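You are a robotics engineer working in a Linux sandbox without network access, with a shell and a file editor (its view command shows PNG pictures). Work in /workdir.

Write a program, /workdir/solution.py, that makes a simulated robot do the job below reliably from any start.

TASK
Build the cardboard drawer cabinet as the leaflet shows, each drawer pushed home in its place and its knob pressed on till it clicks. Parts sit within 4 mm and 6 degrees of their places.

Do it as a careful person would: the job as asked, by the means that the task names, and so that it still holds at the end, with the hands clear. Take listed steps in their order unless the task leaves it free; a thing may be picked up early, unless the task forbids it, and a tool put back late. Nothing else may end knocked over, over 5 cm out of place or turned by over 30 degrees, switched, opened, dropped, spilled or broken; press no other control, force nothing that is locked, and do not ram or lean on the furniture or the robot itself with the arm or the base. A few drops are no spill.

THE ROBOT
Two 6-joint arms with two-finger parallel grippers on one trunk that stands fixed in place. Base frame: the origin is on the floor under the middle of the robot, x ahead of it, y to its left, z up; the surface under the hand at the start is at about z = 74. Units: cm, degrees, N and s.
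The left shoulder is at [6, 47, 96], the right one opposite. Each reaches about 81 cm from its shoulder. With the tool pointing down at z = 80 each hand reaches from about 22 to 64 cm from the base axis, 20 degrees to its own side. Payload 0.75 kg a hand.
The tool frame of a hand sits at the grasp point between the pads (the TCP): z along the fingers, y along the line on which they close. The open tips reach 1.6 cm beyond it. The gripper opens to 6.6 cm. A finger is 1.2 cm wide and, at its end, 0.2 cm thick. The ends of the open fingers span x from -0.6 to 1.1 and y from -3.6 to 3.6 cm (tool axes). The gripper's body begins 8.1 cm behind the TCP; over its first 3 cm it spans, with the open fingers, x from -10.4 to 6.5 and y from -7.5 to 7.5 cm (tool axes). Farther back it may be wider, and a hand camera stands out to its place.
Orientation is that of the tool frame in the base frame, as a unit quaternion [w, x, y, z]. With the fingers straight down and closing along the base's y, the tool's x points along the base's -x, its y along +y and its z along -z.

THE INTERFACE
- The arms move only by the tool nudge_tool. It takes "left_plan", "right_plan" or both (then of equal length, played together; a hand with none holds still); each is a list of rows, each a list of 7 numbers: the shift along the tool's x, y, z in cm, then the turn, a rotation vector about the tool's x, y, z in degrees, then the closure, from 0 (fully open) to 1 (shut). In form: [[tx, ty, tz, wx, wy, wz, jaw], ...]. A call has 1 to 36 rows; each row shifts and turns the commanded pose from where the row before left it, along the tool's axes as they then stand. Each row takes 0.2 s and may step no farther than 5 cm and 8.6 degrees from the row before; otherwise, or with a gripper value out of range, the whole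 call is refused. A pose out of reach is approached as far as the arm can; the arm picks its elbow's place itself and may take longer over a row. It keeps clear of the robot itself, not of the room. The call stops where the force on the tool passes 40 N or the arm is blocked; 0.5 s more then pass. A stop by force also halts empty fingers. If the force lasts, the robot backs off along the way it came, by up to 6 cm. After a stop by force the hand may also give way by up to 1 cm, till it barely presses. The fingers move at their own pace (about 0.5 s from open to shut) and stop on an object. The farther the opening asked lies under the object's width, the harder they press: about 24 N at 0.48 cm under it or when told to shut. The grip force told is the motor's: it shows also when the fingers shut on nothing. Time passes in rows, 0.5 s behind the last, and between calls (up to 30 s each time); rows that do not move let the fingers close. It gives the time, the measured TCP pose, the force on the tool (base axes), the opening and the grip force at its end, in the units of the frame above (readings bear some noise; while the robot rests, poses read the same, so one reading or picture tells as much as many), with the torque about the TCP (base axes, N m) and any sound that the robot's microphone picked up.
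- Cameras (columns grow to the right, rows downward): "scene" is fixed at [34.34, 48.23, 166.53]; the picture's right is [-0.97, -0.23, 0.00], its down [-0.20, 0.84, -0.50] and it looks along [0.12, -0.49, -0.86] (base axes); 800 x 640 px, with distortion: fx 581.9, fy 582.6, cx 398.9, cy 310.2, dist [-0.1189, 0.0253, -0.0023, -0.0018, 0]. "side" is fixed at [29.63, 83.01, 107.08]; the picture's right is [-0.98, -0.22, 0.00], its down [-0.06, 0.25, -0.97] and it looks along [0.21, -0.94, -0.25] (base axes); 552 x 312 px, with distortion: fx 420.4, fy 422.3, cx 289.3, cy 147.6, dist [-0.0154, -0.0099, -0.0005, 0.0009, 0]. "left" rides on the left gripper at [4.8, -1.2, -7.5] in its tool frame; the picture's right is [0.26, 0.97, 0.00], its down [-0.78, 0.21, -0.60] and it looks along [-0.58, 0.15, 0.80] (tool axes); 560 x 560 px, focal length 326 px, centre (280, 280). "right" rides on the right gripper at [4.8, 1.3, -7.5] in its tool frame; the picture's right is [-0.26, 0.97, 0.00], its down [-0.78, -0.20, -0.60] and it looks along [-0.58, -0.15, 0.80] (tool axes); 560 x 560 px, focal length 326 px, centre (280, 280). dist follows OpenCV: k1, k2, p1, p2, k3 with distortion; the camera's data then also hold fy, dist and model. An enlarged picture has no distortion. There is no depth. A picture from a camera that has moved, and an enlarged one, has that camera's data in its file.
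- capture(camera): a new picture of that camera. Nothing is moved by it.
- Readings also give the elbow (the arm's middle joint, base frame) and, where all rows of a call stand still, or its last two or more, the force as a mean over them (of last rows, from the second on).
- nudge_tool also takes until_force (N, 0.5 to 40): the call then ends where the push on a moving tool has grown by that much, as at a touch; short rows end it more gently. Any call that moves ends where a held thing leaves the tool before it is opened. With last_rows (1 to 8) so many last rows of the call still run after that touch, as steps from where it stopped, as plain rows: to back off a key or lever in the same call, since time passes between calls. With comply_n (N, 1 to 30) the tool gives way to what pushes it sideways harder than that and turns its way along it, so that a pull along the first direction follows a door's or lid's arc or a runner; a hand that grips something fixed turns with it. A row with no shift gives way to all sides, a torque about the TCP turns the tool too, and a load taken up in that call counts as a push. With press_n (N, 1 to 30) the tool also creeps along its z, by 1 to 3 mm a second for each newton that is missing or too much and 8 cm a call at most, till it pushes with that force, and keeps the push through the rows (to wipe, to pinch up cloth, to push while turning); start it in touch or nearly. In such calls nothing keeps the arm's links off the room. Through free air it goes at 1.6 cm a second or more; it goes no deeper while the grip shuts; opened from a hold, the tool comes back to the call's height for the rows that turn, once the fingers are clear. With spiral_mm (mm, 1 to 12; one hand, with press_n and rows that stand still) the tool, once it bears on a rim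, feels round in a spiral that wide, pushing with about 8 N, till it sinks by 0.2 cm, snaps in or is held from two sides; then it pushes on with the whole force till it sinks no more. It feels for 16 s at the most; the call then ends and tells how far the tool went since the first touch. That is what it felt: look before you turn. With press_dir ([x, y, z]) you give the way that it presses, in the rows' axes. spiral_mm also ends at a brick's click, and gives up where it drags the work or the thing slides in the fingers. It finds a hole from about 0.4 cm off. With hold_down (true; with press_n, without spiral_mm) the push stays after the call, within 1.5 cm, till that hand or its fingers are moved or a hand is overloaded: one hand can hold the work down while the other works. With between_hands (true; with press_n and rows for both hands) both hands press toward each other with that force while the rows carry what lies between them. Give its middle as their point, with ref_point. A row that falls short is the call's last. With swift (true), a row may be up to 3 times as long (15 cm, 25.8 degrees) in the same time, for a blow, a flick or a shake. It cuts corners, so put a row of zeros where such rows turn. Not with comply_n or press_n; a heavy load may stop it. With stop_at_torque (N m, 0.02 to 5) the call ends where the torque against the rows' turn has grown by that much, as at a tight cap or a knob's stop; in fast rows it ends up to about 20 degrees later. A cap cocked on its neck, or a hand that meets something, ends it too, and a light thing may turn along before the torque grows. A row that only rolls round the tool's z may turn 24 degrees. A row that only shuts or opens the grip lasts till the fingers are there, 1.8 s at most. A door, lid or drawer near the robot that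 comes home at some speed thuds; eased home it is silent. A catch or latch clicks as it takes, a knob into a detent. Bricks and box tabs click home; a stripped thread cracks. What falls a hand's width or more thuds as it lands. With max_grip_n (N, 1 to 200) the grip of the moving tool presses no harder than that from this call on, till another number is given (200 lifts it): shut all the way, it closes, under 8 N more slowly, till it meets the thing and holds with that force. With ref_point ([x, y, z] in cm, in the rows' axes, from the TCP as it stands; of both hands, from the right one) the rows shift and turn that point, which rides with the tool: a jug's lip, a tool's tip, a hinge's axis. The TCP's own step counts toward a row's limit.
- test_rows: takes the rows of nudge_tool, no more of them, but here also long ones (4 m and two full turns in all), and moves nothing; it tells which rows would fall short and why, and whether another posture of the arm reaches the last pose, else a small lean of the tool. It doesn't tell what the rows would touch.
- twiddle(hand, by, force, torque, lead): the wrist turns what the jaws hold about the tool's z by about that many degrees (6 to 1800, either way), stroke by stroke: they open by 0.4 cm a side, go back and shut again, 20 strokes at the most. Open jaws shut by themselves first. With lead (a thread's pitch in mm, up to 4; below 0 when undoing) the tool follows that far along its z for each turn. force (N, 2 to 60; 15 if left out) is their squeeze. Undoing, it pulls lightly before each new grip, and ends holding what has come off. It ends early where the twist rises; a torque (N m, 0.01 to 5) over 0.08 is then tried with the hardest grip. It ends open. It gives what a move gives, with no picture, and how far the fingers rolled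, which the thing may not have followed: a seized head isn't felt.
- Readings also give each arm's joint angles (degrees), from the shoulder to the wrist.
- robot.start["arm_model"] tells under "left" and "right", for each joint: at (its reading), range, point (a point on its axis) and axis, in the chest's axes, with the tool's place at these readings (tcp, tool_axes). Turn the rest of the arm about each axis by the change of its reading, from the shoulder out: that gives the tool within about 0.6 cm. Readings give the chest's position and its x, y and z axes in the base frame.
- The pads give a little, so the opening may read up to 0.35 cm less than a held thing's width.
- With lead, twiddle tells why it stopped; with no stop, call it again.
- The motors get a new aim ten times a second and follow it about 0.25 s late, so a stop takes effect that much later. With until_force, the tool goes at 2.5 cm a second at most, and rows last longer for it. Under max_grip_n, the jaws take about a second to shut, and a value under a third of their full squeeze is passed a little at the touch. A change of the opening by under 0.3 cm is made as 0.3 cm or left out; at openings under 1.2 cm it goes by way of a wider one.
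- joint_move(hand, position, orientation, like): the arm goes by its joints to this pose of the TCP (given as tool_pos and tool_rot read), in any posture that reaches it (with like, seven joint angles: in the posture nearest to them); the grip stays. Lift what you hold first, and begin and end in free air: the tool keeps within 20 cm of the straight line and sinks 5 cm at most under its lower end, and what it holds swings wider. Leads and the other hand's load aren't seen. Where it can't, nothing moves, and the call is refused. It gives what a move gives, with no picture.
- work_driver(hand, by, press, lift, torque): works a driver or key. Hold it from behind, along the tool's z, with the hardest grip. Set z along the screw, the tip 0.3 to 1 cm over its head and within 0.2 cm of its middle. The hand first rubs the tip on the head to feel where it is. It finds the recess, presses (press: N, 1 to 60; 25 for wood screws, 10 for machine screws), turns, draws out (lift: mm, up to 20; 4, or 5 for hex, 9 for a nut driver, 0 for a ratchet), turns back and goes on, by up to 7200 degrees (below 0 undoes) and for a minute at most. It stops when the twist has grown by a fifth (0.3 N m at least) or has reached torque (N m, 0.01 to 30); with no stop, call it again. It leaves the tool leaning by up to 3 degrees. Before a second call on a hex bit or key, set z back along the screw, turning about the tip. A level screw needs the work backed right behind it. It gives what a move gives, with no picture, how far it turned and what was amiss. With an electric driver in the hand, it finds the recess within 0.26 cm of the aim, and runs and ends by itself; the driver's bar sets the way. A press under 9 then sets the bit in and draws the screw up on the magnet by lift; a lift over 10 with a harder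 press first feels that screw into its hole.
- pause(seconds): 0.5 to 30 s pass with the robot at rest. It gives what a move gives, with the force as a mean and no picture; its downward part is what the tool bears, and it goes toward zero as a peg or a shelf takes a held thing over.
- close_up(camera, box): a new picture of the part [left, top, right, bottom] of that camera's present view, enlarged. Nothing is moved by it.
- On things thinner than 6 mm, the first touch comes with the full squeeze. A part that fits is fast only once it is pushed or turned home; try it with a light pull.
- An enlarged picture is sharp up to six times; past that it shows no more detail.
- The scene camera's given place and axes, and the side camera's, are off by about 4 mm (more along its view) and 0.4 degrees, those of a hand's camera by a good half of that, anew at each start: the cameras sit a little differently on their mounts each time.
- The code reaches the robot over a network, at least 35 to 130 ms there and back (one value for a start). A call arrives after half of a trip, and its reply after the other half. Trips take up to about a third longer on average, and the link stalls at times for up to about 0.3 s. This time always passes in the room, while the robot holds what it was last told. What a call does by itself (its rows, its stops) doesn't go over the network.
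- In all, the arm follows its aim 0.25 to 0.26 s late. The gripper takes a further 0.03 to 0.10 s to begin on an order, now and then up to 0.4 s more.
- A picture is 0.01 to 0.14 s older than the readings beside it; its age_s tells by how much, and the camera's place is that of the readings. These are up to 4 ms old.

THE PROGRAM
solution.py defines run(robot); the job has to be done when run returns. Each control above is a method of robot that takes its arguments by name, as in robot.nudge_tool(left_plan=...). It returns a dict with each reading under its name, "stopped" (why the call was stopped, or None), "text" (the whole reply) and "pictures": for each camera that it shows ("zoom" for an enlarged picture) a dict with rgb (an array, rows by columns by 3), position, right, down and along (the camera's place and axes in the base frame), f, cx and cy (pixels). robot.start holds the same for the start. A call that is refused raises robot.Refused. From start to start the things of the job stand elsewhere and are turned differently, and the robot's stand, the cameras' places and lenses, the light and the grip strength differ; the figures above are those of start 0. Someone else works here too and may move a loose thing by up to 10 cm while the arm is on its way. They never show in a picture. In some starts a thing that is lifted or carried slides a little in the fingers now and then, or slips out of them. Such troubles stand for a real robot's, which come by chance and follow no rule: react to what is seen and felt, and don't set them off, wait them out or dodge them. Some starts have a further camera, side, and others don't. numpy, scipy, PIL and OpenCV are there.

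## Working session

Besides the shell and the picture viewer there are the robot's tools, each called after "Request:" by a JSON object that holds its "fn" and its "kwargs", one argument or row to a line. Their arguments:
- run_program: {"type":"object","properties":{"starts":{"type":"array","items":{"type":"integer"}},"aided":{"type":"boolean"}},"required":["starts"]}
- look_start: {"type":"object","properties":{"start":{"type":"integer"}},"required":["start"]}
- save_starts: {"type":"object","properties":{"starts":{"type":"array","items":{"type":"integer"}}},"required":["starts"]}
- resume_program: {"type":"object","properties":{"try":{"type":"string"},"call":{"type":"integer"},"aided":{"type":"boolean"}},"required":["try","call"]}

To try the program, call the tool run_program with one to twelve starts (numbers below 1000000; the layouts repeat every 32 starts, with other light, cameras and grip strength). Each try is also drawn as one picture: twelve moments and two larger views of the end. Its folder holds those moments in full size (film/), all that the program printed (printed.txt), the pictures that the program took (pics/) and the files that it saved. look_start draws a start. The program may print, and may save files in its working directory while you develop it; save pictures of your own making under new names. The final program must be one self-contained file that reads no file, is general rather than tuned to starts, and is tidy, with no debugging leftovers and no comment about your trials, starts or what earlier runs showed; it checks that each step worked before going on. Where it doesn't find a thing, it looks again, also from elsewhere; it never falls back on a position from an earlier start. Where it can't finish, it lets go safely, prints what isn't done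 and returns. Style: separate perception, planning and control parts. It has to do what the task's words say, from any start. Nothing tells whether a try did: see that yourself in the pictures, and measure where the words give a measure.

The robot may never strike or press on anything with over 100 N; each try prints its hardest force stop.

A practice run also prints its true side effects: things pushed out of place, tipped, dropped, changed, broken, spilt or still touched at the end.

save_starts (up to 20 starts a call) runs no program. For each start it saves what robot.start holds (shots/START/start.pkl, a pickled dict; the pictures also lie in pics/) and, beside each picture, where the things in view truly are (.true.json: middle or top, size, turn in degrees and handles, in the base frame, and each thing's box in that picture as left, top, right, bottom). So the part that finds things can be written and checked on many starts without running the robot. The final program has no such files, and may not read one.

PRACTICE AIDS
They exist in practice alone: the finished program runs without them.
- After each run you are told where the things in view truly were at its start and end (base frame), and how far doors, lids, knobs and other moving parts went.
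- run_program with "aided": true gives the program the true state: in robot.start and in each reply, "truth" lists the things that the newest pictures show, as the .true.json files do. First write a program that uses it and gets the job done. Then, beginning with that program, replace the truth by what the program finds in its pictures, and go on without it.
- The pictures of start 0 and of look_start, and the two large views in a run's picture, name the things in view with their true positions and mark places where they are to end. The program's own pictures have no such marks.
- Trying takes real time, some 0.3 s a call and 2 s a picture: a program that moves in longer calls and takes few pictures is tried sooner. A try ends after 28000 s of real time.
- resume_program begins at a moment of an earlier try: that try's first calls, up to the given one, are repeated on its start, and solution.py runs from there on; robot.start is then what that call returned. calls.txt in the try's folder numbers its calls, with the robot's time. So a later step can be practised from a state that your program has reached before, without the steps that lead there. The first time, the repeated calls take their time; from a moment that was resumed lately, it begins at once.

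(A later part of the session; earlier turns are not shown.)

```bash
cd /workdir; cat src/g_planner.py
```

```text
from e2_eyes import *  # dev

# =============================================================================
# Planning, part 1: free space, postures and paths
# Joint angles here are the true ones.
# =============================================================================

PLATFORM_FRONT, PLATFORM_TOP, FARTHEST = 16.5, 83.5, 78.0
TRAVEL_MARGIN = 2.0


class Room:
    """What an arm has to keep clear of: shapes, the table, the robot's own stand and the room's wall."""

    def __init__(self, obstacles, table, floor=TRAY_TOP, margin=0.0):
        self.obstacles = [(shape, inverse(T), apply(T, shape.middle)) for shape, T in obstacles]
        self.table, self.floor, self.margin = table, floor, margin

    def clearance(self, balls):
        """For each set of balls its least distance from everything, as far as the travel margin."""
        centres, radii = balls[..., :3].reshape(-1, 3), balls[..., 3].ravel() + self.margin
        free = np.full(len(radii), TRAVEL_MARGIN)
        if self.table is not None:
            x, y, z = centres.T
            fixed = [z - self.floor, y - self.table.right, FARTHEST - x, np.maximum(x - PLATFORM_FRONT, z - PLATFORM_TOP)]
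            free = np.minimum(free, np.min(fixed, axis=0) - radii)
        low, high = centres.min(0), centres.max(0)
        for shape, back, middle in self.obstacles:
            if np.linalg.norm(middle - middle.clip(low, high)) < shape.radius + radii.max() + TRAVEL_MARGIN:
                local = apply(back, centres)
                near = np.flatnonzero(np.maximum(local - shape.high, shape.low - local).max(1) - radii < free)
                if len(near):
                    free[near] = np.minimum(free[near], shape.clearance(local[near]) - radii[near])
        return free.reshape(balls.shape[:-1]).min(-1)


def placed_balls(poses, balls):
    centres = np.einsum("mij,nj->mni", poses[:, :3, :3], balls[:, :3]) + poses[:, None, :3, 3]
    return np.concatenate([centres, np.broadcast_to(balls[:, 3:], (*centres.shape[:2], 1))], axis=2)


def arm_balls(hand, angles, opening, load=()):
    """For each posture the balls round the hand, the forearm and the load's points (tool axes)."""
    poses, joints, _ = hand.arm.kinematics.chain(np.atleast_2d(angles))
    own = np.vstack([hand_balls(hand.side, round(opening, 1)), np.pad(np.reshape(load, (-1, 3)), ((0, 0), (0, 1)))])
    forearm = joints[:, 2, None] + np.linspace(0, 0.85, 6)[:, None] * (joints[:, 3] - joints[:, 2])[:, None]
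    return np.concatenate([placed_balls(poses, own), np.pad(forearm, ((0, 0), (0, 0), (0, 1)), constant_values=3.8)], axis=1)


def swept_balls(side, poses, opening):
    """The hand's balls along straight lines between tool poses of one orientation."""
    places = np.concatenate([np.linspace(a, b, 2 + int(np.linalg.norm(b - a) / 0.8)) for a, b in itertools.pairwise(poses[:, :3, 3])])
    steps = np.repeat(poses[:1], len(places), axis=0)
    steps[:, :3, 3] = places
    return placed_balls(steps, hand_balls(side, round(opening, 1)))


def strain(hand, angles):
    """How awkward postures are: near a joint's end, with a straight wrist or with much roll; inf where impossible."""
    reading = angles - hand.parent.offsets
    slack = np.minimum(reading - JOINT_LOW, JOINT_HIGH - reading) / DEG
    cost = (np.maximum(1 - slack / 18, 0) ** 2).sum(-1) + np.maximum(2 - np.abs(reading[..., 4]) / (11 * DEG), 0) ** 2
    cost += 0.4 * (reading[..., 3] / (90 * DEG)) ** 2 + 0.1 * (reading[..., 5] / (90 * DEG)) ** 2 + 0.2 * (reading[..., 4] < 0)
    return np.where(np.nan_to_num(slack.min(-1), nan=-1) > 0, cost, np.inf)


def postures(hand, poses):
    """For ways of a few tool poses each (..., k, 4, 4): the angles at each pose, and the way's strain."""
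    angles = np.stack([hand.arm.kinematics.solve(poses, flipped) for flipped in (False, True)])
    jumps = np.nan_to_num(np.abs(np.diff(angles, axis=-2))).max((-1, -2), initial=0) > 60 * DEG
    costs = np.where(jumps, np.inf, strain(hand, angles).max(-1))
    return np.where((costs[0] <= costs[1])[..., None, None], angles[0], angles[1]), costs.min(0)


def find_path(hand, room, start, goal, opening, load=()):
    """Postures after the start that lead to the goal on straight joint moves; None if there is no such path."""
    kinematics = hand.arm.kinematics
    ends = kinematics.tool([start, goal])[:, :3, 3]
    at_ends = room.clearance(arm_balls(hand, [start, goal], opening, load))

    def passable(a, b):
        angles = np.linspace(a, b, 2 + int((np.abs(b - a) * [55, 55, 45, 20, 25, 12]).sum() / 1.6))
        away = np.linalg.norm(kinematics.tool(angles)[:, None, :3, 3] - ends, axis=2)
        needed = np.minimum(TRAVEL_MARGIN - 0.1, (at_ends - 0.12 + 0.15 * away).min(1))
        return np.all(room.clearance(arm_balls(hand, angles, opening, load)) >= needed)

    if passable(start, goal):
        return [goal]
    rng = np.random.default_rng(0)
    nodes = [start, goal]
    for q in (start, goal):
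        T = kinematics.tool(q)
        ways_out = [lifted(T, (0, 0, h)) for h in (3, 7, 12, 18)] + [lifted(T @ shift(z=-d), (0, 0, h)) for d in (4, 9) for h in (0, 6)]
        nodes += [kinematics.nearest(W, q) for W in ways_out] + [q - a * DEG * np.eye(6)[1] for a in (8, 20, 35)]
    for scatter in (0.4, 1.0, 2.0):
        share = rng.uniform(size=(30, 1))
        drawn = start + share * (goal - start) + scatter * DEG * (rng.normal(size=(30, 6)) * [20, 14, 16, 14, 20, 25] - [0, 22, 0, 0, 0, 0])
        extra = [q for q in nodes[2:] + list(drawn) if np.all((q > JOINT_LOW) & (q < JOINT_HIGH))]
        nodes = nodes[:2] + [q for q in extra if room.clearance(arm_balls(hand, q, opening, load))[0] > min(at_ends.min(), 1.0)]
        lengths = np.linalg.norm((np.array(nodes)[:, None] - nodes) * [1, 1, 0.8, 0.4, 0.5, 0.3], axis=2) + 0.05
        checked = set()
        for _ in range(150):
            before = csgraph.dijkstra(lengths, indices=0, return_predecessors=True)[1]
            if before[1] < 0:
                break
            chain = [1]
            while chain[0] != 0:
                chain.insert(0, before[chain[0]])
            for edge in itertools.pairwise(chain):
                if edge not in checked and not passable(nodes[edge[0]], nodes[edge[1]]):
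                    lengths[edge] = lengths[edge[::-1]] = 0
                    break
                checked.add(edge)
            else:
                return [nodes[i] for i in chain[1:]]
    return None


# =============================================================================
# Planning, part 2: which hand takes a part how, and by which route it gets to its place
# =============================================================================

HOVER, HANDOVER_COST, REGRASP_COST = 5.0, 4.0, 6.0
LIFTING_REACH = 52.0  # with the wrist farther out, the shoulder can hardly lift the plinth


@dataclass(eq=False)
class Stroke:
    """A hand's straight way to a grasp on a part that is at a pose, with the joint angles at the way's points."""

    hand: Hand
    grasp: Grasp
    part: np.ndarray
    angles: np.ndarray
    cost: float
    entry: list = None
    lift: float = 0.0


@dataclass(eq=False)
class Step:
    """One move of a route: "pick", "hand over" (with the giver's stroke first), "put down" or "fit"."""

    action: str
    strokes: list

    @property
    def cost(self):
        return sum(stroke.cost for stroke in self.strokes)


def tightness(clearance):
    return math.inf if clearance < 0.05 else 2.0 * max(1 - clearance / 0.7, 0) ** 2


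def lift_for(kind, T, obstacles):
    """How far a part has to go straight up to be clear of its neighbours."""
    points = apply(T, kind.points)
    tops = [points[:, 2].min() + 2.0]
    for shape, other in obstacles:
        corners = apply(other, shape.vertices)
        if np.linalg.norm(points[:, None, :2] - corners[::1 + len(corners) // 40, :2], axis=2).min() < 4.5:
            tops.append(corners[:, 2].max())
    return min(max(tops) - points[:, 2].min() + 1.5, 7.5)


def picks(hand, kind, T, obstacles, table, grasps=None):
    """The strokes by which the hand can take up a part that rests at T, the least strained first."""
    grasps = grasps or kind.grasps
    lift = lift_for(kind, T, obstacles)
    at = T @ np.array([grasp.pose for grasp in grasps])
    ways = np.stack([at @ shift(z=-HOVER), at, shift(z=lift) @ at], axis=1)
    angles, costs = postures(hand, ways)
    costs += [grasp.cost for grasp in grasps]
    if kind is PLINTH:
        stretch = np.linalg.norm((at @ shift(z=-HAND_LENGTH))[:, :2, 3] - hand.arm.kinematics.shoulder[:2], axis=1)
        costs += (np.maximum(stretch - LIFTING_REACH, 0) / 3) ** 2
    floor = min(apply(T, kind.shape.vertices)[:, 2].min(), TRAY_TOP) - 0.1
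    room, own = Room(obstacles, table, floor), Room([(kind.shape, T)], None)
    for i in np.argsort(costs)[: np.isfinite(costs).sum()]:
        if placed_balls(at[i : i + 1], hand_balls(hand.side, 1.0))[0, :, 2].min() < floor:
            continue
        coming, going = swept_balls(hand.side, ways[i, :2], grasps[i].opening), swept_balls(hand.side, ways[i, 1:], grasps[i].width)
        clearance = room.clearance(np.concatenate([coming, going])).min()
        if clearance > 0.05 and own.clearance(coming).min() > -0.07 and room.clearance(arm_balls(hand, angles[i], 1.0)[:, -6:]).min() > 0:
            yield Stroke(hand, grasps[i], T, angles[i], costs[i] + tightness(clearance), lift=lift)


def fittings(hand, place, base, obstacles, table, grasps=None):
    """The strokes by which the hand can bring a part into its place on a host at base, the least strained first."""
    kind = place.kind
    options = list(itertools.product(range(len(place.entries)), kind.symmetries if grasps else kind.symmetries[:1], grasps or kind.grasps))
    at = np.array([place.pose @ S @ grasp.pose for _, S, grasp in options])
    shifts = np.array([[pose(point) for point in entry] for entry in place.entries])[[n for n, _, _ in options]]
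    ways = base @ shifts @ at[:, None]
    ways = np.concatenate([ways, ways[:, -1:] @ shift(z=-HOVER)], axis=1)
    angles, costs = postures(hand, ways)
    costs += [grasp.cost + 0.7 * n for n, _, grasp in options]
    room = Room(obstacles, table, TRAY_TOP - 0.2)
    for i in np.argsort(costs)[: np.isfinite(costs).sum()]:
        n, S, grasp = options[i]
        clearance = room.clearance(swept_balls(hand.side, ways[i, -2:], grasp.opening)).min()
        if clearance > 0.05:
            clearance = min(clearance, room.clearance(swept_balls(hand.side, ways[i, :-1], grasp.width)).min())
        if clearance > 0.05 and room.clearance(arm_balls(hand, angles[i], 1.0)[:, -6:]).min() > 0:
            for S, twin in [(S, grasp)] if grasps else kind.twins[grasp]:
                yield Stroke(hand, twin, place.pose @ S, angles[i], costs[i] + tightness(clearance), entry=place.entries[n])


@functools.cache
def turns_in_air():
    ups = [v for v in itertools.product((-1, 0, 1), repeat=3) if any(v)]
    tipped = [inverse(frame((0, 0, 0), up, np.cross(up, (0.3, 0.5, 0.8)))) for up in ups]
    return np.array([turn(Z, yaw) @ T for T in tipped for yaw in range(0, 360, 24)])


@functools.lru_cache(maxsize=4000)
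def link_costs(kind, grasp):
    """Rough costs of getting from a grasp to each of the kind's grasps: in the air, and by way of the table."""
    relative = inverse(grasp.pose) @ kind.grasp_poses
    apart = np.degrees(np.arccos(relative[:, 2, 2].clip(-1, 1)))
    in_air = np.where(apart > 50, HANDOVER_COST + ((apart - 115) / 70) ** 2, np.inf)
    giver = Room([(hand_shape(round(opening, 1)), np.eye(4)) for opening in (grasp.width, grasp.opening)] + [(CAMERA_SHAPE, np.eye(4))], None)
    for opening in {other.opening for other in kind.grasps}:
        same = np.flatnonzero(np.isfinite(in_air) & [other.opening == opening for other in kind.grasps])
        if len(same):
            clearances = giver.clearance(placed_balls(relative[same], hand_balls("right", round(opening - 0.7, 1))))
            in_air[same] += [tightness(c / 2) for c in clearances]
    by_table = np.full(len(relative), np.inf)
    for rest in kind.rests:
        first, second = np.degrees(np.arccos(-(rest @ grasp.pose)[2, 2].clip(-1, 1))), np.degrees(np.arccos(-(rest @ kind.grasp_poses)[:, 2, 2].clip(-1, 1)))
        if first < 76 and is_steady(kind, rest):
            by_table = np.minimum(by_table, np.where(second < 76, REGRASP_COST + (first / 50) ** 2 + (second / 50) ** 2, np.inf))
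    return in_air + kind.grasp_costs, by_table + kind.grasp_costs


def is_steady(kind, rest):
    """Whether a part can be left like that: not a panel on its edge, and not the back where it can't be pinched."""
    return kind is not BACK and (kind is not WALL or abs(rest[2, 0]) > 0.9)


def eyes_round(target, distance, azimuths, elevations):
    return np.array([target + distance * (direction(a) * math.cos(e * DEG) + Z * math.sin(e * DEG)) for a in azimuths for e in elevations])


def share_shown(shape, T, eye, bodies):
    """How much of the shape shows from the eye past the bodies, as a share of the square round it."""
    middle = apply(T, shape.middle)
    sight = frame(middle, middle - eye, -Z + 0.01 * X)
    rays = apply(sight, np.mgrid[-1:1:16j, -1:1:16j, 0:0:1j].reshape(3, -1).T * shape.radius) - eye
    reach = shape.cast(apply(inverse(T), eye), rays @ T[:3, :3])[0]
    hits = rays[np.isfinite(reach)] * reach[np.isfinite(reach), None]
    return np.sum(~hidden(hits, [(body, shift(*-eye) @ at) for body, at in bodies])) / len(rays)


class Planner:
    def __init__(self, world):
        self.world = world
        self.hands = list(world.hands.values())

    def other(self, hand):
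        return self.hands[1 - self.hands.index(hand)]

    def path(self, hand, goal, opening=None):
        """A path from where the hand is, with what it holds, past everything else."""
        other = self.other(hand)
        room = Room(self.world.obstacles([hand.load]) + other.bodies(), self.world.table)
        load = () if hand.load is None else apply(hand.load.local, hand.load.kind.points)
        return find_path(hand, room, hand.angles, goal, hand.arm.opening if opening is None else opening, load)

    def parking(self, hand):
        """A posture that leaves the table to the other arm and to the cameras."""
        outward = 1 if hand.side == "left" else -1
        return np.array([10 * outward + 15 * (outward < 0), -38, 116, 0, 82, 0]) * DEG

    def easiest(self, hand, angles, costs, room, opening):
        """The least costly of the postures that is free, or None."""
        load = () if hand.load is None else apply(hand.load.local, hand.load.kind.points)
        costs = costs + 0.3 * np.nan_to_num(np.abs(angles - hand.angles).max(1))
        for i in np.argsort(costs)[: min(np.isfinite(costs).sum(), 600)]:
            if room.clearance(arm_balls(hand, angles[i], opening, load))[0] > TRAVEL_MARGIN - 0.1:
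                return angles[i]
        return None

    def facing(self, hand, target, eyes):
        """Postures and their strain, eye by eye, in which the hand's camera sees the target above the fingers."""
        cameras = [frame(eye, target - eye, -Z + 0.01 * X) @ turn(Z, roll) @ turn(X, -17) for eye in eyes for roll in range(0, 360, 20)]
        angles, costs = postures(hand, (np.array(cameras) @ inverse(self.world.mounts[hand.side]))[:, None])
        return angles[:, 0], costs.reshape(len(eyes), -1)

    def viewpoint(self, hand, target, distance, azimuths=range(0, 360, 30), elevations=(50, 65, 80)):
        angles, costs = self.facing(hand, target, eyes_round(target, distance, azimuths, elevations))
        return self.easiest(hand, angles, costs.ravel(), Room(self.world.obstacles(), self.world.table), FULL_OPENING)

    def watching(self, hand, stroke, thing, T):
        """A free posture from which the hand sees much of a part at T while the other hand makes its stroke; None if there is none."""
        working = [stroke.hand.arm.kinematics.bodies(q, stroke.grasp.opening) for q in stroke.angles]
        obstacles, target = self.world.obstacles([thing]), apply(T, thing.shape.middle)
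        camera = self.world.cameras[hand.side].pose
        eyes = np.vstack([*(eyes_round(target, near + 0.9 * thing.shape.radius, range(0, 360, 20), (18, 32, 48)) for near in (17, 24)), camera[:3, 3]])
        angles, costs = self.facing(hand, target, eyes)
        ahead = apply(inverse(camera @ turn(X, 17)), target)
        angles[-1], costs[-1] = hand.angles, np.inf
        if unit(ahead)[2] > math.cos(16 * DEG) and ahead[2] < 36:
            costs[-1, -1] = -0.3
        shown = np.array([np.isfinite(row).any() and share_shown(thing.shape, T, eye, obstacles + working[-2]) for eye, row in zip(eyes, costs)], float)
        shown /= np.linalg.norm(eyes - target, axis=1)
        costs += np.where(shown > 0, -5 * np.sqrt(shown / max(shown.max(), 1e-9)), np.inf)[:, None]
        room = Room(obstacles + [body for bodies in working for body in bodies] + [(thing.shape, shift(z=6) @ T)], self.world.table, margin=1.0)
        return self.easiest(hand, angles, costs.ravel(), room, FULL_OPENING)

    def holding(self, hand, roof, stroke, point):
        """A stroke by which the hand can bear on the roof near a point while the other hand makes its stroke; None if there is none."""
        working = [body for q in stroke.angles for body in stroke.hand.arm.kinematics.bodies(q, stroke.grasp.opening)]
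        across = apply(inverse(roof.pose), point)[0]
        holds = [replace(hold, cost=hold.cost + 0.15 * abs(apply(hold.pose, FINGERTIP)[0] - 0.7 * across)) for hold in HOLDS]
        room = Room(working, None)
        options = picks(hand, ROOF, roof.pose, self.world.obstacles([roof]), self.world.table, holds)
        return next((option for option in options if room.clearance(arm_balls(hand, option.angles[:2], 0.0)).min() > 1.2), None)

    def showing(self, hand, camera):
        """A free posture in which the hand shows the telling side of its load to a fixed camera; None if there is none."""
        thing, eye = hand.load, self.world.cameras[camera].pose[:3, 3]
        spots = [(x, y, z) for x in (38, 48) for y in (-12, 2, 16) for z in (100, 108)]
        parts = np.concatenate([pose(spot) @ turns_in_air() @ pose(-thing.shape.middle) for spot in spots])
        facing = np.einsum("ni,ni->n", parts[:, :3, :3] @ thing.kind.telling, unit(eye - parts[:, :3, 3]))
        parts, facing = parts[facing > 0.55], facing[facing > 0.55]
        angles, costs = postures(hand, (parts @ inverse(thing.local))[:, None])
        for i in np.flatnonzero(np.isfinite(costs)):
            links = hand.arm.kinematics.bodies(angles[i, 0], hand.arm.opening)[1:3]
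            costs[i] += 4 * hidden(apply(parts[i], thing.shape.vertices[:8]) - eye, [(shape, shift(*-eye) @ T) for shape, T in links]).mean() - facing[i]
        return self.easiest(hand, angles[:, 0], costs, Room(self.world.obstacles([thing]), self.world.table), hand.arm.opening)

    def handover(self, kind, giver, given, taker, taken, obstacles):
        """The best meeting of both hands in the air, or None."""
        table = self.world.table
        spots = [(x, y, z) for x in (36, 44, 52) for y in (-6, 6) for z in (93, 101)]
        parts = np.concatenate([pose(spot) @ turns_in_air() @ pose(-kind.shape.middle) for spot in spots])
        costs = np.array([0.04 * (z - 93) + 0.5 * (not table.is_bare(np.array([[x, y]]))[0]) for x, y, z in spots]).repeat(len(turns_in_air()))
        sides = []
        for hand, grasp in ((giver, given), (taker, taken)):
            wrists = (parts @ grasp.pose @ shift(z=-HAND_LENGTH))[:, :3, 3]
            costs = costs + np.where((np.linalg.norm(wrists - hand.arm.kinematics.shoulder, axis=1) < 60) & (wrists[:, 2] > 88), 0, np.inf)
        parts, costs = parts[np.isfinite(costs)], costs[np.isfinite(costs)]
        for hand, grasp in ((giver, given), (taker, taken)):
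            at = parts @ grasp.pose
            ways = np.stack([at @ shift(z=-HOVER - 1), at], axis=1)
            angles, strains = postures(hand, ways)
            sides.append((hand, grasp, angles, ways, strains))
            costs = costs + strains
        room = Room(obstacles, table)
        for i in np.argsort(costs)[: min(np.isfinite(costs).sum(), 12)]:
            clearances = []
            for (hand, grasp, angles, ways, _), (other, held, across, _, _) in (sides, sides[::-1]):
                facing = Room(other.arm.kinematics.bodies(across[i, 1], held.width), None)
                load = apply(inverse(grasp.pose), kind.points)
                clearances.append(room.clearance(arm_balls(hand, angles[i], grasp.opening, load)).min() - 1.2)
                clearances.append(facing.clearance(swept_balls(hand.side, ways[i], grasp.opening)).min())
                clearances.append(facing.clearance(arm_balls(hand, angles[i], grasp.width)).min())
            if min(clearances) > 0.1:
                return Step("hand over", [Stroke(hand, grasp, parts[i], angles[i], costs[i] / 2) for hand, grasp, angles, _, _ in sides])
        return None

    def put_down(self, kind, giver, given, taker, taken, obstacles, steady=True):
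        """The best way to leave the part on a free piece of the table for the next grasp, or None."""
        table = self.world.table
        reach = np.linalg.norm(kind.shape.high - kind.shape.low) / 2
        rests = [rest for rest in kind.rests if (is_steady(kind, rest) or not steady) and max((rest @ grasp.pose)[2, 2] for grasp in (given, taken)) < -0.2]
        parts = np.array([flat_pose(x, y, TABLE_TOP, yaw) @ rest for x, y in table.free_spots(obstacles, 0.75 * reach + 1) for yaw in range(0, 360, 20) for rest in rests])
        if len(parts) == 0:
            return None
        costs = sum(postures(hand, (parts @ grasp.pose)[:, None])[1] for hand, grasp in ((giver, given), (taker, taken)))
        for i in np.argsort(costs)[: min(np.isfinite(costs).sum(), 12)]:
            strokes = [next(picks(hand, kind, parts[i], obstacles, table, [grasp]), None) for hand, grasp in ((giver, given), (taker, taken))]
            if None not in strokes:
                return Step("put down", strokes)
        return None

    def route(self, thing, goals, shunned=(), most=4):
        """The cheapest steps from where the part is to the end of one of the strokes that goals(hand, grasps) gives."""
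        kind, table, obstacles = thing.kind, self.world.table, self.world.obstacles([thing])
        ends = {(stroke.hand, stroke.grasp): stroke for hand in self.hands for stroke in reversed(list(goals(hand, None)))}
        queue, order, done = [], itertools.count(), set()
        beyond = HANDOVER_COST + min((stroke.cost for stroke in ends.values()), default=math.inf)

        def penalty(grasp):
            return 3.0 * shunned.count(grasp)

        def push(cost, hold, steps, link=None):
            ahead = 0 if hold is None else min(ends[hold].cost - hold[1].cost if hold in ends else math.inf, beyond)
            if cost + ahead < math.inf and hold not in done:
                heapq.heappush(queue, (cost + ahead, next(order), cost, hold, steps, link))

        if thing.loose:
            for hand in self.hands:
                for stroke in picks(hand, kind, thing.pose, obstacles, table):
                    push(stroke.cost + penalty(stroke.grasp), (hand, stroke.grasp), [Step("pick", [stroke])])
        else:
            hold = (thing.parent, replace(thing.parent.grasp, pose=inverse(thing.local)))
            ends.update({hold: replace(stroke, cost=stroke.cost + penalty(thing.parent.grasp)) for stroke in itertools.islice(goals(hold[0], [hold[1]]), 1)})
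            push(0.0, hold, [])
        trials = 0
        while queue and trials < 250:
            _, _, cost, hold, steps, link = heapq.heappop(queue)
            if hold is None:
                return steps
            if hold in done:
                continue
            if link is not None:
                trials += 1
                step = link[0](kind, *link[1], *hold, obstacles)
                if step is not None:
                    push(cost + 0.3 * step.cost + penalty(hold[1]), hold, steps + [step])
                continue
            done.add(hold)
            if hold in ends:
                push(cost + ends[hold].cost - hold[1].cost, None, steps + [Step("fit", [ends[hold]])])
            if len(steps) < most:
                in_air, by_table = link_costs(kind, hold[1])
                for i in np.flatnonzero(np.isfinite(in_air)) if kind is not PLINTH else ():
                    push(cost + in_air[i], (self.other(hold[0]), kind.grasps[i]), steps, (self.handover, hold))
                for i, hand in itertools.product(np.flatnonzero(np.isfinite(by_table)), self.hands):
                    push(cost + by_table[i], (hand, kind.grasps[i]), steps, (self.put_down, hold))
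        return None

    def route_to_place(self, thing, place, shunned=()):
        obstacles, base = self.world.obstacles([thing]), self.world.host_of(place).pose
        return self.route(thing, lambda hand, grasps: fittings(hand, place, base, obstacles, self.world.table, grasps), shunned)

    def route_to_rest(self, thing, T, shunned=(), most=3):
        obstacles = self.world.obstacles([thing])
        return self.route(thing, lambda hand, grasps: picks(hand, thing.kind, T, obstacles, self.world.table, grasps), shunned, most)
```

```bash
cd /workdir; cat dev/hooks.py; cat dev/x2.py; sed -n 1,75p src/e2_eyes.py
```

```text
"""development only: logging, overlays, checkpoints"""
import sys,pickle,time,os,traceback,builtins
sys.path.insert(0,'/workdir/src'); sys.path.insert(0,'/workdir/dev')
import numpy as np, cv2
np.set_printoptions(linewidth=200,suppress=True,precision=2)
LOG=None
class Done(Exception): pass
S={'n':0,'truth':None,'t':0,'calls':0}
def log(*a):
    print(*a,file=LOG or sys.stdout,flush=True)
def overlay(M,view,items,name,scale=1.3):
    im=np.clip(view.rgb*view.gains,0,255)[:,:,::-1]; im=(255*(im/255.)**.7).astype(np.uint8)
    scale=scale if view.size[0]<700 else 1
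    im=cv2.resize(im,None,fx=scale,fy=scale,interpolation=cv2.INTER_CUBIC)
    for k,(o,col) in enumerate(items):
        for p in (o+.5)*scale-.5: cv2.circle(im,(int(p[0]*16),int(p[1]*16)),12,col,-1,cv2.LINE_AA,4)
    cv2.imwrite(name,im,[cv2.IMWRITE_JPEG_QUALITY,88])
def registry(M,robot):
    R={'robot':robot}
    for k in [M.PLINTH,M.DECK,M.ROOF,M.KNOB,M.WALL,M.BACK,*M.DRAWERS.values()]:
        R[k.name]=k; R[k.name+'/shape']=k.shape
    for p in M.LEAFLET: R['place/'+p.name]=p
    return R
def save(M,robot,obj,name):
    ids={id(v):k for k,v in registry(M,robot).items()}
    class P(pickle.Pickler):
        def persistent_id(s,o): return ids.get(id(o))
        def reducer_override(s,o):
            if isinstance(o,M.View):
                d=dict(o.__dict__); d['levels']=[]; d.pop('pic',None); d.pop('items',None)
                if not S.get('images'): d['rgb']=None
                return object.__new__,(M.View,),d
            return NotImplemented
    with open(name,'wb') as f: P(f).dump(obj)
def load(M,robot,name):
    R=registry(M,robot)
    class U(pickle.Unpickler):
        def persistent_load(s,k): return R[k]
    with open(name,'rb') as f: return U(f).load()
def describe(route):
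    if route is None: return 'NONE'
    def g(s):
        T=s.hand.arm.kinematics.tool(s.angles[1]); return '%s w%.2f tilt%d c%.1f%s'%(s.hand.side[0],s.grasp.width,np.degrees(np.arccos(-T[2,2])),s.cost,'F' if s.angles[1,4]<0 else '')
    return ' | '.join(st.action+' '+','.join(g(s) for s in st.strokes)+(str(st.strokes[0].part[:3,3].round()) if st.action in('hand over','put down') else '') for st in route)
def truth_report(M):
    tr=S['truth'] or []; pl=[t for t in tr if 'plinth' in t['name']]
    if not pl: return
    B=M.flat_pose(*pl[0]['centre'][:2],74,pl[0]['yaw']); out=[]
    for t in tr:
        p=M.apply(M.inverse(B),t['centre'])
        if t is not pl[0] and abs(p[0])<11.5 and abs(p[1])<9: out.append('%s%s y%.0f t%.0f'%(t['name'].replace('cabinet ','').replace(' drawer','').split()[-1],p.round(1),(t['yaw']-pl[0]['yaw']+90)%180-90,t['tilt']))
    log('  TRUTH plinth',pl[0]['centre'],pl[0]['yaw'],'; '.join(out))
def install(M,robot):
    global LOG
    LOG=open('log.txt','a'); os.makedirs('o',exist_ok=True); S['truth']=robot.start.get('truth'); S['t0']=time.time()
    shoot,sight,accept,send,settle=M.Eyes.shoot,M.Eyes.sight,M.Eyes.accept,M.Arm.send,M.Arm.settle
    for nm in ('capture','close_up','nudge_tool','pause','twiddle','test_rows','joint_move'):
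        def wrap(f):
            def g(**k):
                r=f(**k); S['calls']+=1; S['reply']=r
                if r.get('pictures'): S['truth']=r.get('truth'); S['pic']=list(r['pictures'].values())[0]
                return r
            return g
        setattr(robot,nm,wrap(getattr(robot,nm)))
    def shoot2(self,camera,*a,**k):
        v=shoot(self,camera,*a,**k)
        if v is not None: S['n']+=1; v.n=S['n']; v.items=[]; v.pic=S['pic']; v.call=S['calls']; overlay(M,v,[],'o/%03d.jpg'%v.n)
        return v
    def sight2(self,view,thing,*a,**k):
        T0,sl=self.world.belief.relative(self.world.cameras[view.camera],thing); D=self.world.belief.doubt(sl)
        t=time.time(); s=sight(self,view,thing,*a,**k); d=M.step_between(T0@M.pose(thing.shape.middle),s.fit.pose@M.pose(thing.shape.middle))
        name=thing.place.name if thing.place else thing.kind.name
        if s.in_view or not thing.loose: log('   #%d %s %s%s%s s%.2f n%d c%.2f'%(view.n,view.camera,name,'(held)' if isinstance(thing.parent,M.Hand) else '',' wide' if a and a[0] is not None else '',s.fit.support,s.fit.count,s.colour),'ok' if s.found else 'NO' if s.in_view else '--',d[:3],(d[3:]/M.DEG).round(1))
        if s.in_view:
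            bl=M.in_the_way(thing.shape,T0,self.blockers(view,thing))
            view.items.append((M.outline_of(view,thing.shape,s.fit.pose,bl,count=1000,spacing=4).pixels,(255,0,255) if s.found else (0,0,255)))
            overlay(M,view,view.items,'o/%03d.jpg'%view.n)
            if S.get('keep'): pickle.dump(dict(pic=view.pic,camera=view.camera,gains=view.gains,pose=view.pose,solids=[x.__dict__ for x in thing.shape.solids],T=T0,D=D,bl=[([x.__dict__ for x in b.solids],T) for b,T in bl],name=name),open('o/%03d_%s.pkl'%(view.n,name.replace(' ','_')),'wb'))
        return s
    def accept2(self,*a,**k):
        s=accept(self,*a,**k)
        if s>25: log('      surprise %.0f'%s)
        return s
    def send2(self,poses,**k):
        q0=self.q; send(self,poses,**k); r=S['reply']; S['t']=r['time_s']; self.command=self.kinematics.nearest(self.aim,self.q)
        if S.get('q') is not None: print(S['calls'],self.side,'err0',(q0-S['q'])/M.DEG,'err',(self.q-S['q'])/M.DEG,'cmd',(self.command-S['q'])/M.DEG,'sense',self.sense.round(),file=open('settle.txt','a'))
        print(S['calls'],self.side,'n',len(poses),'q',(self.q/M.DEG).round(1),'dq',((self.q-q0)/M.DEG).round(1),'lead',((self.command-self.q)/M.DEG).round(1),'at',self.read[:3,3].round(1),'F',r[self.side+'_ft_force'],file=open('moves.txt','a'))
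        extra=[l for l in r['text'].split('\n') if l and not l.startswith(('time_s','left_','right_','left joints','right joints','chest','stops so far','stopped in'))]
        if r['stopped'] or extra: log('   t=%.0f'%r['time_s'],self.side,'STOP' if r['stopped'] else '',r['stopped'] or '',' | '.join(extra)[:300])
        return r
    def settle2(self,q,within,W,*a,**k):
        S['q']=q; c=S['calls']; m0=np.linalg.norm(W@self.kinematics.jacobian(q)@(q-self.q)); m=settle(self,q,within,W,*a,**k)
        S['q']=None; log('    settle %.2f -> %.2f in %d'%(m0,m,S['calls']-c)); return m
    M.Eyes.shoot,M.Eyes.sight,M.Eyes.accept,M.Arm.send,M.Arm.settle=shoot2,sight2,accept2,send2,settle2
    def trace(cls,name,after=None,indent=' '):
        f=getattr(cls,name,None)
        if f is None: return
        def g(self,*a,**k):
            log('%s%s'%(indent,name),*[x.name if hasattr(x,'name') else x.side if hasattr(x,'side') else x.kind.name if hasattr(x,'kind') else '' for x in a],'t=%.0f call=%d real=%.0f'%(S['t'],S['calls'],time.time()-S['t0']))
            r=f(self,*a,**k)
            if after: after(self,r,*a)
            return r
        setattr(cls,name,g)
    for n in ('pick','hand_over','put_down','fit','tell_direction','push_home','straighten','set_aside'): trace(M.Skills,n)
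    trace(M.Skills,'post_watcher',lambda s,r,*a:log('    watcher',r,s.world.cameras[r[0]].pose[:3,3].round()),'  ')
    for n in ('hunt','visit','calibrate','find_cabinet'): trace(M.Scout,n)
    trace(M.Skills,'close_on',lambda s,r,h,t,g:log('    shut %.2f of %.2f off'%(h.arm.opening,g.width),(t.local@g.pose)[:3,3]),'  ')
    trace(M.Skills,'inspect',lambda s,r,t,*a:log('    built at',t.local[:3,3]),'  ')
    measure=M.Eyes.measure
    def measure2(self,views,thing,leeway):
        S['m']=S.get('m',0)+1
        if views: save(M,robot,(self,views,thing,leeway),'m/%03d_%s_%d.pkl'%(views[0].n,thing.kind.name.replace(' ','_'),S['m']))
        return measure(self,views,thing,leeway)
    M.Eyes.measure=measure2; os.makedirs('m',exist_ok=True)
    route=M.Planner.route
    def route2(self,*a,**k):
        t=time.time(); r=route(self,*a,**k); log('  route',describe(r),'%.1fs'%(time.time()-t)); return r
    M.Planner.route=route2
    adopt=M.Eyes.adopt
    def adopt2(self,kind,T,cov,margin,views):
        log('  found',kind.name,M.apply(T,kind.shape.middle).round(1),'margin %.0f'%margin); return adopt(self,kind,T,cov,margin,views)
    M.Eyes.adopt=adopt2
    init=M.Setback.__init__
    def init2(self,*a): log('!! SETBACK',*a,'t=%.0f call=%d'%(S['t'],S['calls'])); init(self,*a)
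    M.Setback.__init__=init2
    attempt=M.Job.attempt
    def attempt2(self,name,action):
        short=name.replace('fit the ','').replace(' the ',' ')
        if short in S.get('stop',()) or self.tries[name]>=S['patience']: raise Done
        log('==',short,'t=%.0f call=%d real=%.0f'%(S['t'],S['calls'],time.time()-S['t0']))
        save(M,robot,(self,S['calls'],S['n']),'ck_%s_%d.pkl'%(short.replace(' ','_'),S['calls']))
        try: return attempt(self,name,action)
        finally:
            truth_report(M); log('  BELIEF',' '.join('%s%s'%(t.place.name.replace(' drawer',''),M.offset_of(t)) for t in self.world.built() if not t.firm))
    M.Job.attempt=attempt2
    bear=M.Arm.bear
    def bear2(self,q,tq):
        bear(self,q,tq); r=S['reply']; log('    bear',self.side,'lead',(tq/M.STIFFNESS/M.DEG).round(1),'moved',M.apply(self.read,M.FINGERTIP)-M.apply(self.kinematics.tool(q),M.FINGERTIP),'turned',(M.step_between(self.kinematics.tool(q),self.read)[3:]/M.DEG).round(1),'F',r[self.side+'_ft_force']); return r
    M.Arm.bear=bear2
    advance=M.Skills.advance
    def advance2(self,ins,*p):
        S['adv',ins.place.name]=S.get(('adv',ins.place.name),0)+1
        if S['adv',ins.place.name]>S['advances']: raise Done
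        log('   advance from',(M.inverse(ins.host.pose)@ins.thing.pose-ins.stroke.part)@np.append(ins.front,1),'call=%d'%S['calls']); advance(self,ins,*p)
        log('   advanced to',(M.inverse(ins.host.pose)@ins.thing.pose-ins.stroke.part)@np.append(ins.front,1),'turn',(M.step_between(ins.stroke.part,M.inverse(ins.host.pose)@ins.thing.pose)[3:]/M.DEG).round(1),'short %.2f'%ins.short_of(ins.release),'asked',p[0])
    M.Skills.advance=advance2
    return S
def run(M,robot,resume=None,stop=(),keep=False,then=None,patience=6,advances=16):
    install(M,robot); S['patience']=patience; S['advances']=advances; S['stop']=stop; S['keep']=keep
    try:
        if resume:
            job,S['calls'],S['n']=load(M,robot,resume)
            if then: return then(job)
            job.work(); job.wind_up()
        else: M.run(robot)
    except Done: pass
    except Exception: log(traceback.format_exc()); print(traceback.format_exc()[-600:])
    log('END t=%.0f calls=%d real=%.0f'%(S['t'],S['calls'],time.time()-S['t0']))
import hooks, numpy as np
def then(job):
    import l_job as M
    for h in job.world.hands.values(): h.arm.snaps=0
    job.work(); job.wind_up()
from e1_search import *  # dev

# =============================================================================
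# Perception, part 5: taking pictures and updating the belief from them
# =============================================================================

WORK_AREA = np.array([[19.0, -68.0], [71.0, 56.0]])


@dataclass
class Sight:
    """What one picture says of a thing: whether enough of it is in view, whether it is there, and the fit."""

    in_view: bool
    found: bool
    fit: Fit
    colour: float = 0.0
    surprise: float = 0.0


def agreement(sights):
    """From 0 to 1, how well a thing fits in all those pictures that it is in."""
    sights = [sight for sight in sights if sight.in_view]
    return sum(s.fit.count * s.fit.support * min(0.5 + s.colour, 1) for s in sights) / max(sum(s.fit.count for s in sights), 1)


class Eyes:
    def __init__(self, robot, world):
        self.robot, self.world = robot, world
        self.gains = {name: [view.gains] for name, view in world.lenses.items()}
        self.fixed = [name for name in world.cameras if name not in world.hands]
        for side in world.hands:
            self.check_fingers(self.restamp(world.lenses[side]))

    def framing(self, camera, points, margin):
        """The box round the points in the camera's picture, and its share of that picture's width; None if they are out of its sight."""
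        lens, seen = self.world.lenses[camera], apply(inverse(self.world.cameras[camera].pose), points)
        pixels = lens.project_distorted(seen)
        if np.mean(lens.inside(pixels) & (seen[:, 2] > 2)) < 0.2:
            return None, 1.0
        low, high = pixels.min(0).clip(0, lens.size), pixels.max(0).clip(0, lens.size)
        share = np.clip(((high - low + 2 * margin * lens.f / seen[:, 2].mean()) / lens.size).max(), 1 / 6, 1)
        half = share * lens.size / 2
        middle = np.clip((low + high) / 2, half, lens.size - half)
        return [int(v) for v in (*np.ceil(middle - half), *np.floor(middle + half))], share

    def shoot(self, camera, points=None, margin=2.0):
        """A new view from the camera, enlarged round the points. A fixed camera gives None if they are out of its sight."""
        world = self.world
        box, share = (None, 1.0) if points is None else self.framing(camera, points, margin)
        if camera in world.hands and share > 0.5:
            picture = self.robot.capture(camera=camera)["pictures"][camera]
        elif box is None:
            return None
        else:
            picture = self.robot.close_up(camera=camera, box=box)["pictures"]["zoom"]
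        view = View(picture, camera, self.gains[camera])
        if camera in world.hands:
            world.hands[camera].arm.note(view.given @ inverse(world.mounts[camera]))
        for hand in world.hands.values():
            hand.catch_up()
        return self.restamp(view)

    def shots(self, cameras, things):
        """New views of the things from those of the cameras that have them in sight."""
        points = np.concatenate([apply(thing.pose, thing.shape.vertices) for thing in things])
        return list(filter(None, [self.shoot(camera, points) for camera in dict.fromkeys(cameras)]))

    def restamp(self, view):
        """Gives a view that was just taken the camera's and the arms' poses as they are now believed."""
        view.pose = self.world.cameras[view.camera].pose
        view.arms = [body for hand in self.world.hands.values() for body in hand.bodies()[: 1 if hand.side == view.camera else 4]]
        return view

    def overview(self, cameras, area):
```

```bash
cd /workdir; cat src/f_kinematics.py | sed -n 1,90p; ls runs | tail -12; grep -n "right" runs/023_start0/moves.txt | head -30 | cut -c1-210
```

```text
from b_parts import *  # dev

# =============================================================================
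# The arms' kinematics
# Joint angles (radians) count alike for both arms: waist, shoulder, elbow,
# forearm roll, wrist pitch, wrist roll.
# =============================================================================

UPPER_ARM, UPPER_BEND, FOREARM, HAND_LENGTH = 30.594, 11.31 * DEG, 30.0, 19.95
JOINT_LOW = np.array([-120, -95, 24, -168, -100, -170]) * DEG
JOINT_HIGH = np.array([120, 68, 170, 168, 110, 170]) * DEG
TOOL_IN_WRIST = np.array([[0, 0, 1], [0, 1, 0], [-1, 0, 0.0]])


def about(axis, angles):
    """Rotation matrices about the x (0), y (1) or z (2) axis."""
    c, s = np.cos(angles), np.sin(angles)
    i, j = (axis + 1) % 3, (axis + 2) % 3
    R = np.zeros((*np.shape(angles), 3, 3))
    R[..., axis, axis], R[..., i, i], R[..., j, j], R[..., i, j], R[..., j, i] = 1, c, c, -s, s
    return R


class Kinematics:
    def __init__(self, side, start):
        self.shoulder = np.array(start["chest position"]) + start["arm_model"][side]["point"][1]
        self.signs = np.array([-1, 1, 1, -1, 1, -1]) if side == "left" else np.ones(6)

    def from_reading(self, angles):
        return np.delete(angles, 2) * self.signs * DEG

    def chain(self, q):
        """The tool's pose, and a point on each joint's axis with that axis."""
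        q = np.asarray(q, float)
        waist = about(2, q[..., 0])
        lean = q[..., 1] + UPPER_BEND
        elbow = self.shoulder + UPPER_ARM * (waist[..., 0] * np.sin(lean)[..., None] + Z * np.cos(lean)[..., None])
        fore = waist @ about(1, q[..., 1] + q[..., 2] - math.pi / 2)
        wrist = elbow + FOREARM * fore[..., 0]
        rolled = fore @ about(0, q[..., 3])
        pitched = rolled @ about(1, q[..., 4])
        T = np.zeros((*q.shape[:-1], 4, 4))
        T[..., :3, :3], T[..., :3, 3], T[..., 3, 3] = pitched @ about(0, q[..., 5]) @ TOOL_IN_WRIST, wrist + HAND_LENGTH * pitched[..., 0], 1
        base = np.broadcast_to(self.shoulder, elbow.shape)
        points = np.stack([base, base, elbow, wrist, wrist, wrist], axis=-2)
        axes = np.stack([waist[..., 2], waist[..., 1], waist[..., 1], fore[..., 0], rolled[..., 1], pitched[..., 0]], axis=-2)
        return T, points, axes

    def tool(self, q):
        return self.chain(q)[0]

    def jacobian(self, q):
        """How each joint steps the tool along the tool's own axes."""
        T, points, axes = self.chain(q)
        return np.vstack([(np.cross(axes, T[:3, 3] - points) @ T[:3, :3]).T, (axes @ T[:3, :3]).T])

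    def solve(self, T, flipped=False):
        """Joint angles for tool poses, with the wrist bent down or (flipped) up; nan out of reach."""
        wrist = T[..., :3, 3] - HAND_LENGTH * T[..., :3, 2] - self.shoulder
        out, span = np.hypot(wrist[..., 0], wrist[..., 1]), np.linalg.norm(wrist, axis=-1)
        with np.errstate(invalid="ignore"):
            bend = np.arccos((span**2 - UPPER_ARM**2 - FOREARM**2) / (2 * UPPER_ARM * FOREARM))
        lean = np.arctan2(out, wrist[..., 2]) - np.arctan2(FOREARM * np.sin(bend), UPPER_ARM + FOREARM * np.cos(bend))
        waist = np.arctan2(wrist[..., 1], wrist[..., 0])
        fore = about(2, waist) @ about(1, lean + bend - math.pi / 2)
        W = np.swapaxes(fore, -1, -2) @ T[..., :3, :3] @ TOOL_IN_WRIST.T
        s = np.where(flipped, -1.0, 1.0)
        roll, spin = np.arctan2(s * W[..., 1, 0], -s * W[..., 2, 0]), np.arctan2(s * W[..., 0, 1], s * W[..., 0, 2])
        return np.stack([waist, lean - UPPER_BEND, bend + UPPER_BEND, roll, s * np.arccos(W[..., 0, 0].clip(-1, 1)), spin], axis=-1)

    def nearest(self, T, like):
        """The solution for one pose that lies nearest to the given angles."""
        both = np.array([self.solve(T), self.solve(T, True)])
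        both = like + (both - like + math.pi) % (2 * math.pi) - math.pi
        return both[np.argmin(np.nan_to_num(np.abs(both - like).sum(1), nan=99))]

    def refine(self, q, T, elbow):
        """The angles near the coarsely read q that agree best with the read tool pose and elbow."""
        tool, points, axes = self.chain(q)
        swing = np.cross(axes, points[2] - points).T * [1, 1, 0, 0, 0, 0]
        weights = np.array([1, 1, 1, 30, 30, 30, 0, 0, 0] if elbow is None else [1, 1, 1, 8, 8, 8, 0.2, 0.2, 0.2])
        J = np.vstack([self.jacobian(q), swing]) * weights[:, None]
        miss = np.concatenate([step_between(tool, T), np.zeros(3) if elbow is None else elbow - points[2]]) * weights
        return q + np.linalg.solve(J.T @ J + (1 if elbow is None else 16) * np.eye(6), J.T @ miss)

    def bodies(self, q, opening):
        """The shapes of the arm, each with its pose; the hand comes first."""
        T, points, axes = self.chain(q)
        links = [(LINK_SHAPE, frame(a, b - a, axes[1])) for a, b in (points[1:3], points[2:4])]
        return [(hand_shape(round(opening, 1)), T), *links, (CAMERA_SHAPE, T)]
017_start5
018_start0
019_start0
020_start0
020_start12
020_start14
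020_start21
020_start3
020_start5
021_start0
022_start0
023_start0
2:1049 right n 22 q [ 69.6  53.7  63.2 -57.8  55.1 -72.8] dq [ 33.3  11.6  11.9 -82.1 -13.6 -16.7] lead [ 1.9  1.5 -0.6  2.  -0.2 -1.1] at [40.1  5.1 82.4] F [0.2, 1.3, 2.1]
3:1050 right n 4 q [ 69.1  54.9  62.5 -57.1  56.  -71.9] dq [-0.5  1.2 -0.7  0.7  0.9  1. ] lead [ 1.6  1.3 -1.1  2.4  0.1 -1. ] at [40.5  4.5 81.5] F [-2.5, -8.2, 2.6]
4:1051 right n 2 q [ 69.1  54.9  62.2 -56.9  56.1 -72. ] dq [ 0.   0.  -0.2  0.3  0.1 -0.1] lead [ 1.7  0.6 -0.7  1.9 -0.1 -1. ] at [40.5  4.6 81.5] F [0.4, 4.3, -1.1]
5:1052 right n 2 q [ 69.1  54.9  62.2 -56.9  56.1 -72. ] dq [-0. -0.  0. -0. -0.  0.] lead [ 1.7  0.6 -0.7  1.9 -0.1 -1. ] at [40.5  4.6 81.5] F [1.2, 4.1, -1.0]
6:1053 right n 2 q [ 69.1  54.9  62.3 -56.9  56.  -72. ] dq [-0.  -0.   0.1  0.  -0.   0. ] lead [ 1.8  0.6 -0.7  1.9 -0.  -1. ] at [40.5  4.6 81.5] F [0.2, 3.7, 0.0]
7:1054 right n 2 q [ 69.1  54.9  62.3 -56.9  56.  -72. ] dq [-0. -0.  0.  0. -0.  0.] lead [ 1.8  0.6 -0.7  1.9 -0.  -1. ] at [40.5  4.6 81.5] F [1.3, 3.3, -1.4]
8:1055 right n 2 q [ 69.1  54.9  62.3 -56.9  56.  -72. ] dq [0. 0. 0. 0. 0. 0.] lead [ 1.8  0.6 -0.7  1.9 -0.  -1. ] at [40.5  4.6 81.5] F [2.2, 2.1, -1.7]
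9:1056 right n 2 q [ 69.1  54.9  62.3 -56.9  56.  -72. ] dq [0. 0. 0. 0. 0. 0.] lead [ 1.8  0.6 -0.7  1.9 -0.  -1. ] at [40.5  4.6 81.5] F [0.9, 3.5, -0.7]
10:1057 right n 2 q [ 69.1  54.9  62.4 -56.9  56.1 -71.8] dq [-0.  -0.   0.1 -0.   0.   0.2] lead [ 1.8  0.6 -0.9  1.9  0.2 -1.2] at [40.5  4.5 81.4] F [2.1, 5.3, -1.7]
11:1058 right n 2 q [ 69.1  54.9  62.5 -56.9  56.1 -71.8] dq [-0. -0.  0. -0. -0.  0.] lead [ 1.8  0.6 -0.9  1.9  0.4 -1.2] at [40.5  4.5 81.4] F [2.0, 6.1, -1.2]
12:1059 right n 2 q [ 69.1  54.8  62.5 -56.9  56.3 -71.9] dq [-0.  -0.   0.   0.   0.3 -0.1] lead [ 1.8  0.7 -0.9  1.9  0.3 -1.1] at [40.5  4.4 81.5] F [0.8, 0.6, 0.5]
13:1060 right n 2 q [ 69.1  54.8  62.5 -56.8  56.4 -71.9] dq [-0.   0.  -0.   0.   0.   0.1] lead [ 1.8  0.7 -0.9  1.9  0.4 -1.2] at [40.5  4.4 81.5] F [0.7, 1.9, -1.9]
14:1061 right n 2 q [ 69.1  54.8  62.5 -56.8  56.8 -71.8] dq [ 0.   0.  -0.   0.   0.4  0. ] lead [ 1.8  0.7 -0.9  1.9  0.2 -1.2] at [40.5  4.2 81.5] F [-0.7, -1.1, -0.3]
15:1062 right n 2 q [ 69.1  54.8  62.9 -57.5  56.2 -71.3] dq [-0.   0.   0.5 -0.7 -0.6  0.6] lead [ 1.8  0.7 -1.4  2.6  0.2 -1.7] at [40.5  4.2 81.3] F [1.0, 3.5, -1.2]
16:1063 right n 2 q [ 69.1  54.8  62.9 -57.5  56.1 -71.2] dq [-0.  -0.  -0.   0.  -0.   0.1] lead [ 1.8  0.7 -1.4  2.5 -0.1 -1.8] at [40.5  4.3 81.4] F [-0.1, -1.9, -0.2]
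17:1064 right n 2 q [ 69.1  54.8  62.9 -57.3  56.  -71.6] dq [ 0.   0.  -0.   0.1 -0.2 -0.4] lead [ 1.8  0.7 -1.3  2.4 -0.2 -1.5] at [40.5  4.3 81.3] F [-1.7, -2.4, -0.7]
18:1065 right n 2 q [ 69.1  54.8  62.9 -57.3  56.  -71.6] dq [ 0.  0. -0.  0.  0. -0.] lead [ 1.8  0.7 -1.3  2.4 -0.4 -1.4] at [40.5  4.4 81.4] F [-1.7, -5.0, 0.2]
19:1066 right n 2 q [ 69.1  54.8  62.6 -57.2  55.4 -71.8] dq [-0.   0.  -0.2  0.1 -0.6 -0.2] lead [ 1.8  0.7 -1.1  2.3  0.  -1.3] at [40.5  4.6 81.4] F [0.5, 3.2, -0.9]
20:1067 right n 2 q [ 69.1  54.8  62.7 -57.2  55.6 -71.8] dq [ 0.  -0.   0.1  0.   0.2  0. ] lead [ 1.8  0.7 -1.1  2.2  0.4 -1.3] at [40.5  4.5 81.4] F [1.5, 4.2, -1.5]
21:1068 right n 2 q [ 69.1  54.8  62.7 -57.1  55.6 -71.8] dq [ 0. -0. -0.  0.  0. -0.] lead [ 1.8  0.7 -1.1  2.4  0.4 -1.3] at [40.5  4.5 81.4] F [-0.4, -2.3, -1.1]
22:1069 right n 2 q [ 69.1  54.8  62.6 -57.1  55.7 -71.8] dq [-0.   0.  -0.1  0.   0.1 -0. ] lead [ 1.8  0.7 -1.1  2.6  0.3 -1.3] at [40.5  4.5 81.4] F [-0.8, -1.6, -1.3]
23:1070 right n 2 q [ 69.1  54.8  62.7 -56.3  55.8 -71.9] dq [-0.  -0.1  0.1  0.8  0.1 -0.1] lead [ 1.8  0.7 -1.2  2.   0.2 -1.2] at [40.4  4.4 81.3] F [-0.7, -3.6, -0.5]
24:1071 right n 2 q [ 69.1  54.8  62.6 -56.2  55.9 -71.9] dq [-0.   0.  -0.1  0.1  0.1 -0. ] lead [ 1.8  0.7 -1.1  2.1  0.1 -1.1] at [40.4  4.4 81.3] F [-0.4, -1.2, -0.2]
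25:1072 right n 2 q [ 69.1  54.8  62.7 -56.3  55.9 -71.9] dq [-0.  -0.   0.  -0.  -0.1  0. ] lead [ 1.8  0.7 -1.1  2.3  0.1 -1.2] at [40.4  4.4 81.3] F [1.4, 0.6, -0.8]
26:1073 right n 2 q [ 69.1  54.8  62.6 -56.5  56.  -71.9] dq [ 0.   0.  -0.1 -0.2  0.1 -0. ] lead [ 1.8  0.7 -1.1  2.   0.  -1.1] at [40.4  4.4 81.4] F [-1.3, -4.5, 0.1]
27:1074 right n 2 q [ 69.1  54.7  62.7 -56.8  56.1 -71.9] dq [-0.  -0.   0.  -0.3  0.1  0. ] lead [ 1.8  0.8 -1.1  1.8 -0.  -1.2] at [40.5  4.4 81.4] F [-1.5, -4.5, 0.2]
28:1075 right n 2 q [ 69.1  54.8  62.5 -56.8  56.2 -71.8] dq [ 0.   0.1 -0.1 -0.   0.1  0. ] lead [ 1.8  0.7 -1.   1.7 -0.2 -1.2] at [40.5  4.4 81.5] F [-1.7, -3.2, 0.1]
29:1076 right n 2 q [ 69.1  54.8  62.6 -57.3  56.1 -71.8] dq [ 0.  -0.   0.  -0.5 -0.1  0.1] lead [ 1.8  0.7 -1.   2.  -0.1 -1.2] at [40.6  4.4 81.6] F [1.2, 3.4, 0.1]
30:1077 right n 2 q [ 69.1  54.7  62.6 -57.3  56.  -71.9] dq [-0.  -0.   0.   0.  -0.1 -0.1] lead [ 1.8  0.8 -1.1  1.8 -0.  -1.1] at [40.6  4.4 81.6] F [0.5, 2.1, -0.3]
31:1078 right n 2 q [ 69.1  54.7  62.6 -57.3  56.  -71.9] dq [-0.  0. -0. -0. -0. -0.] lead [ 1.8  0.7 -1.   2.4 -0.  -1.1] at [40.6  4.5 81.6] F [0.5, 0.9, -0.2]
```

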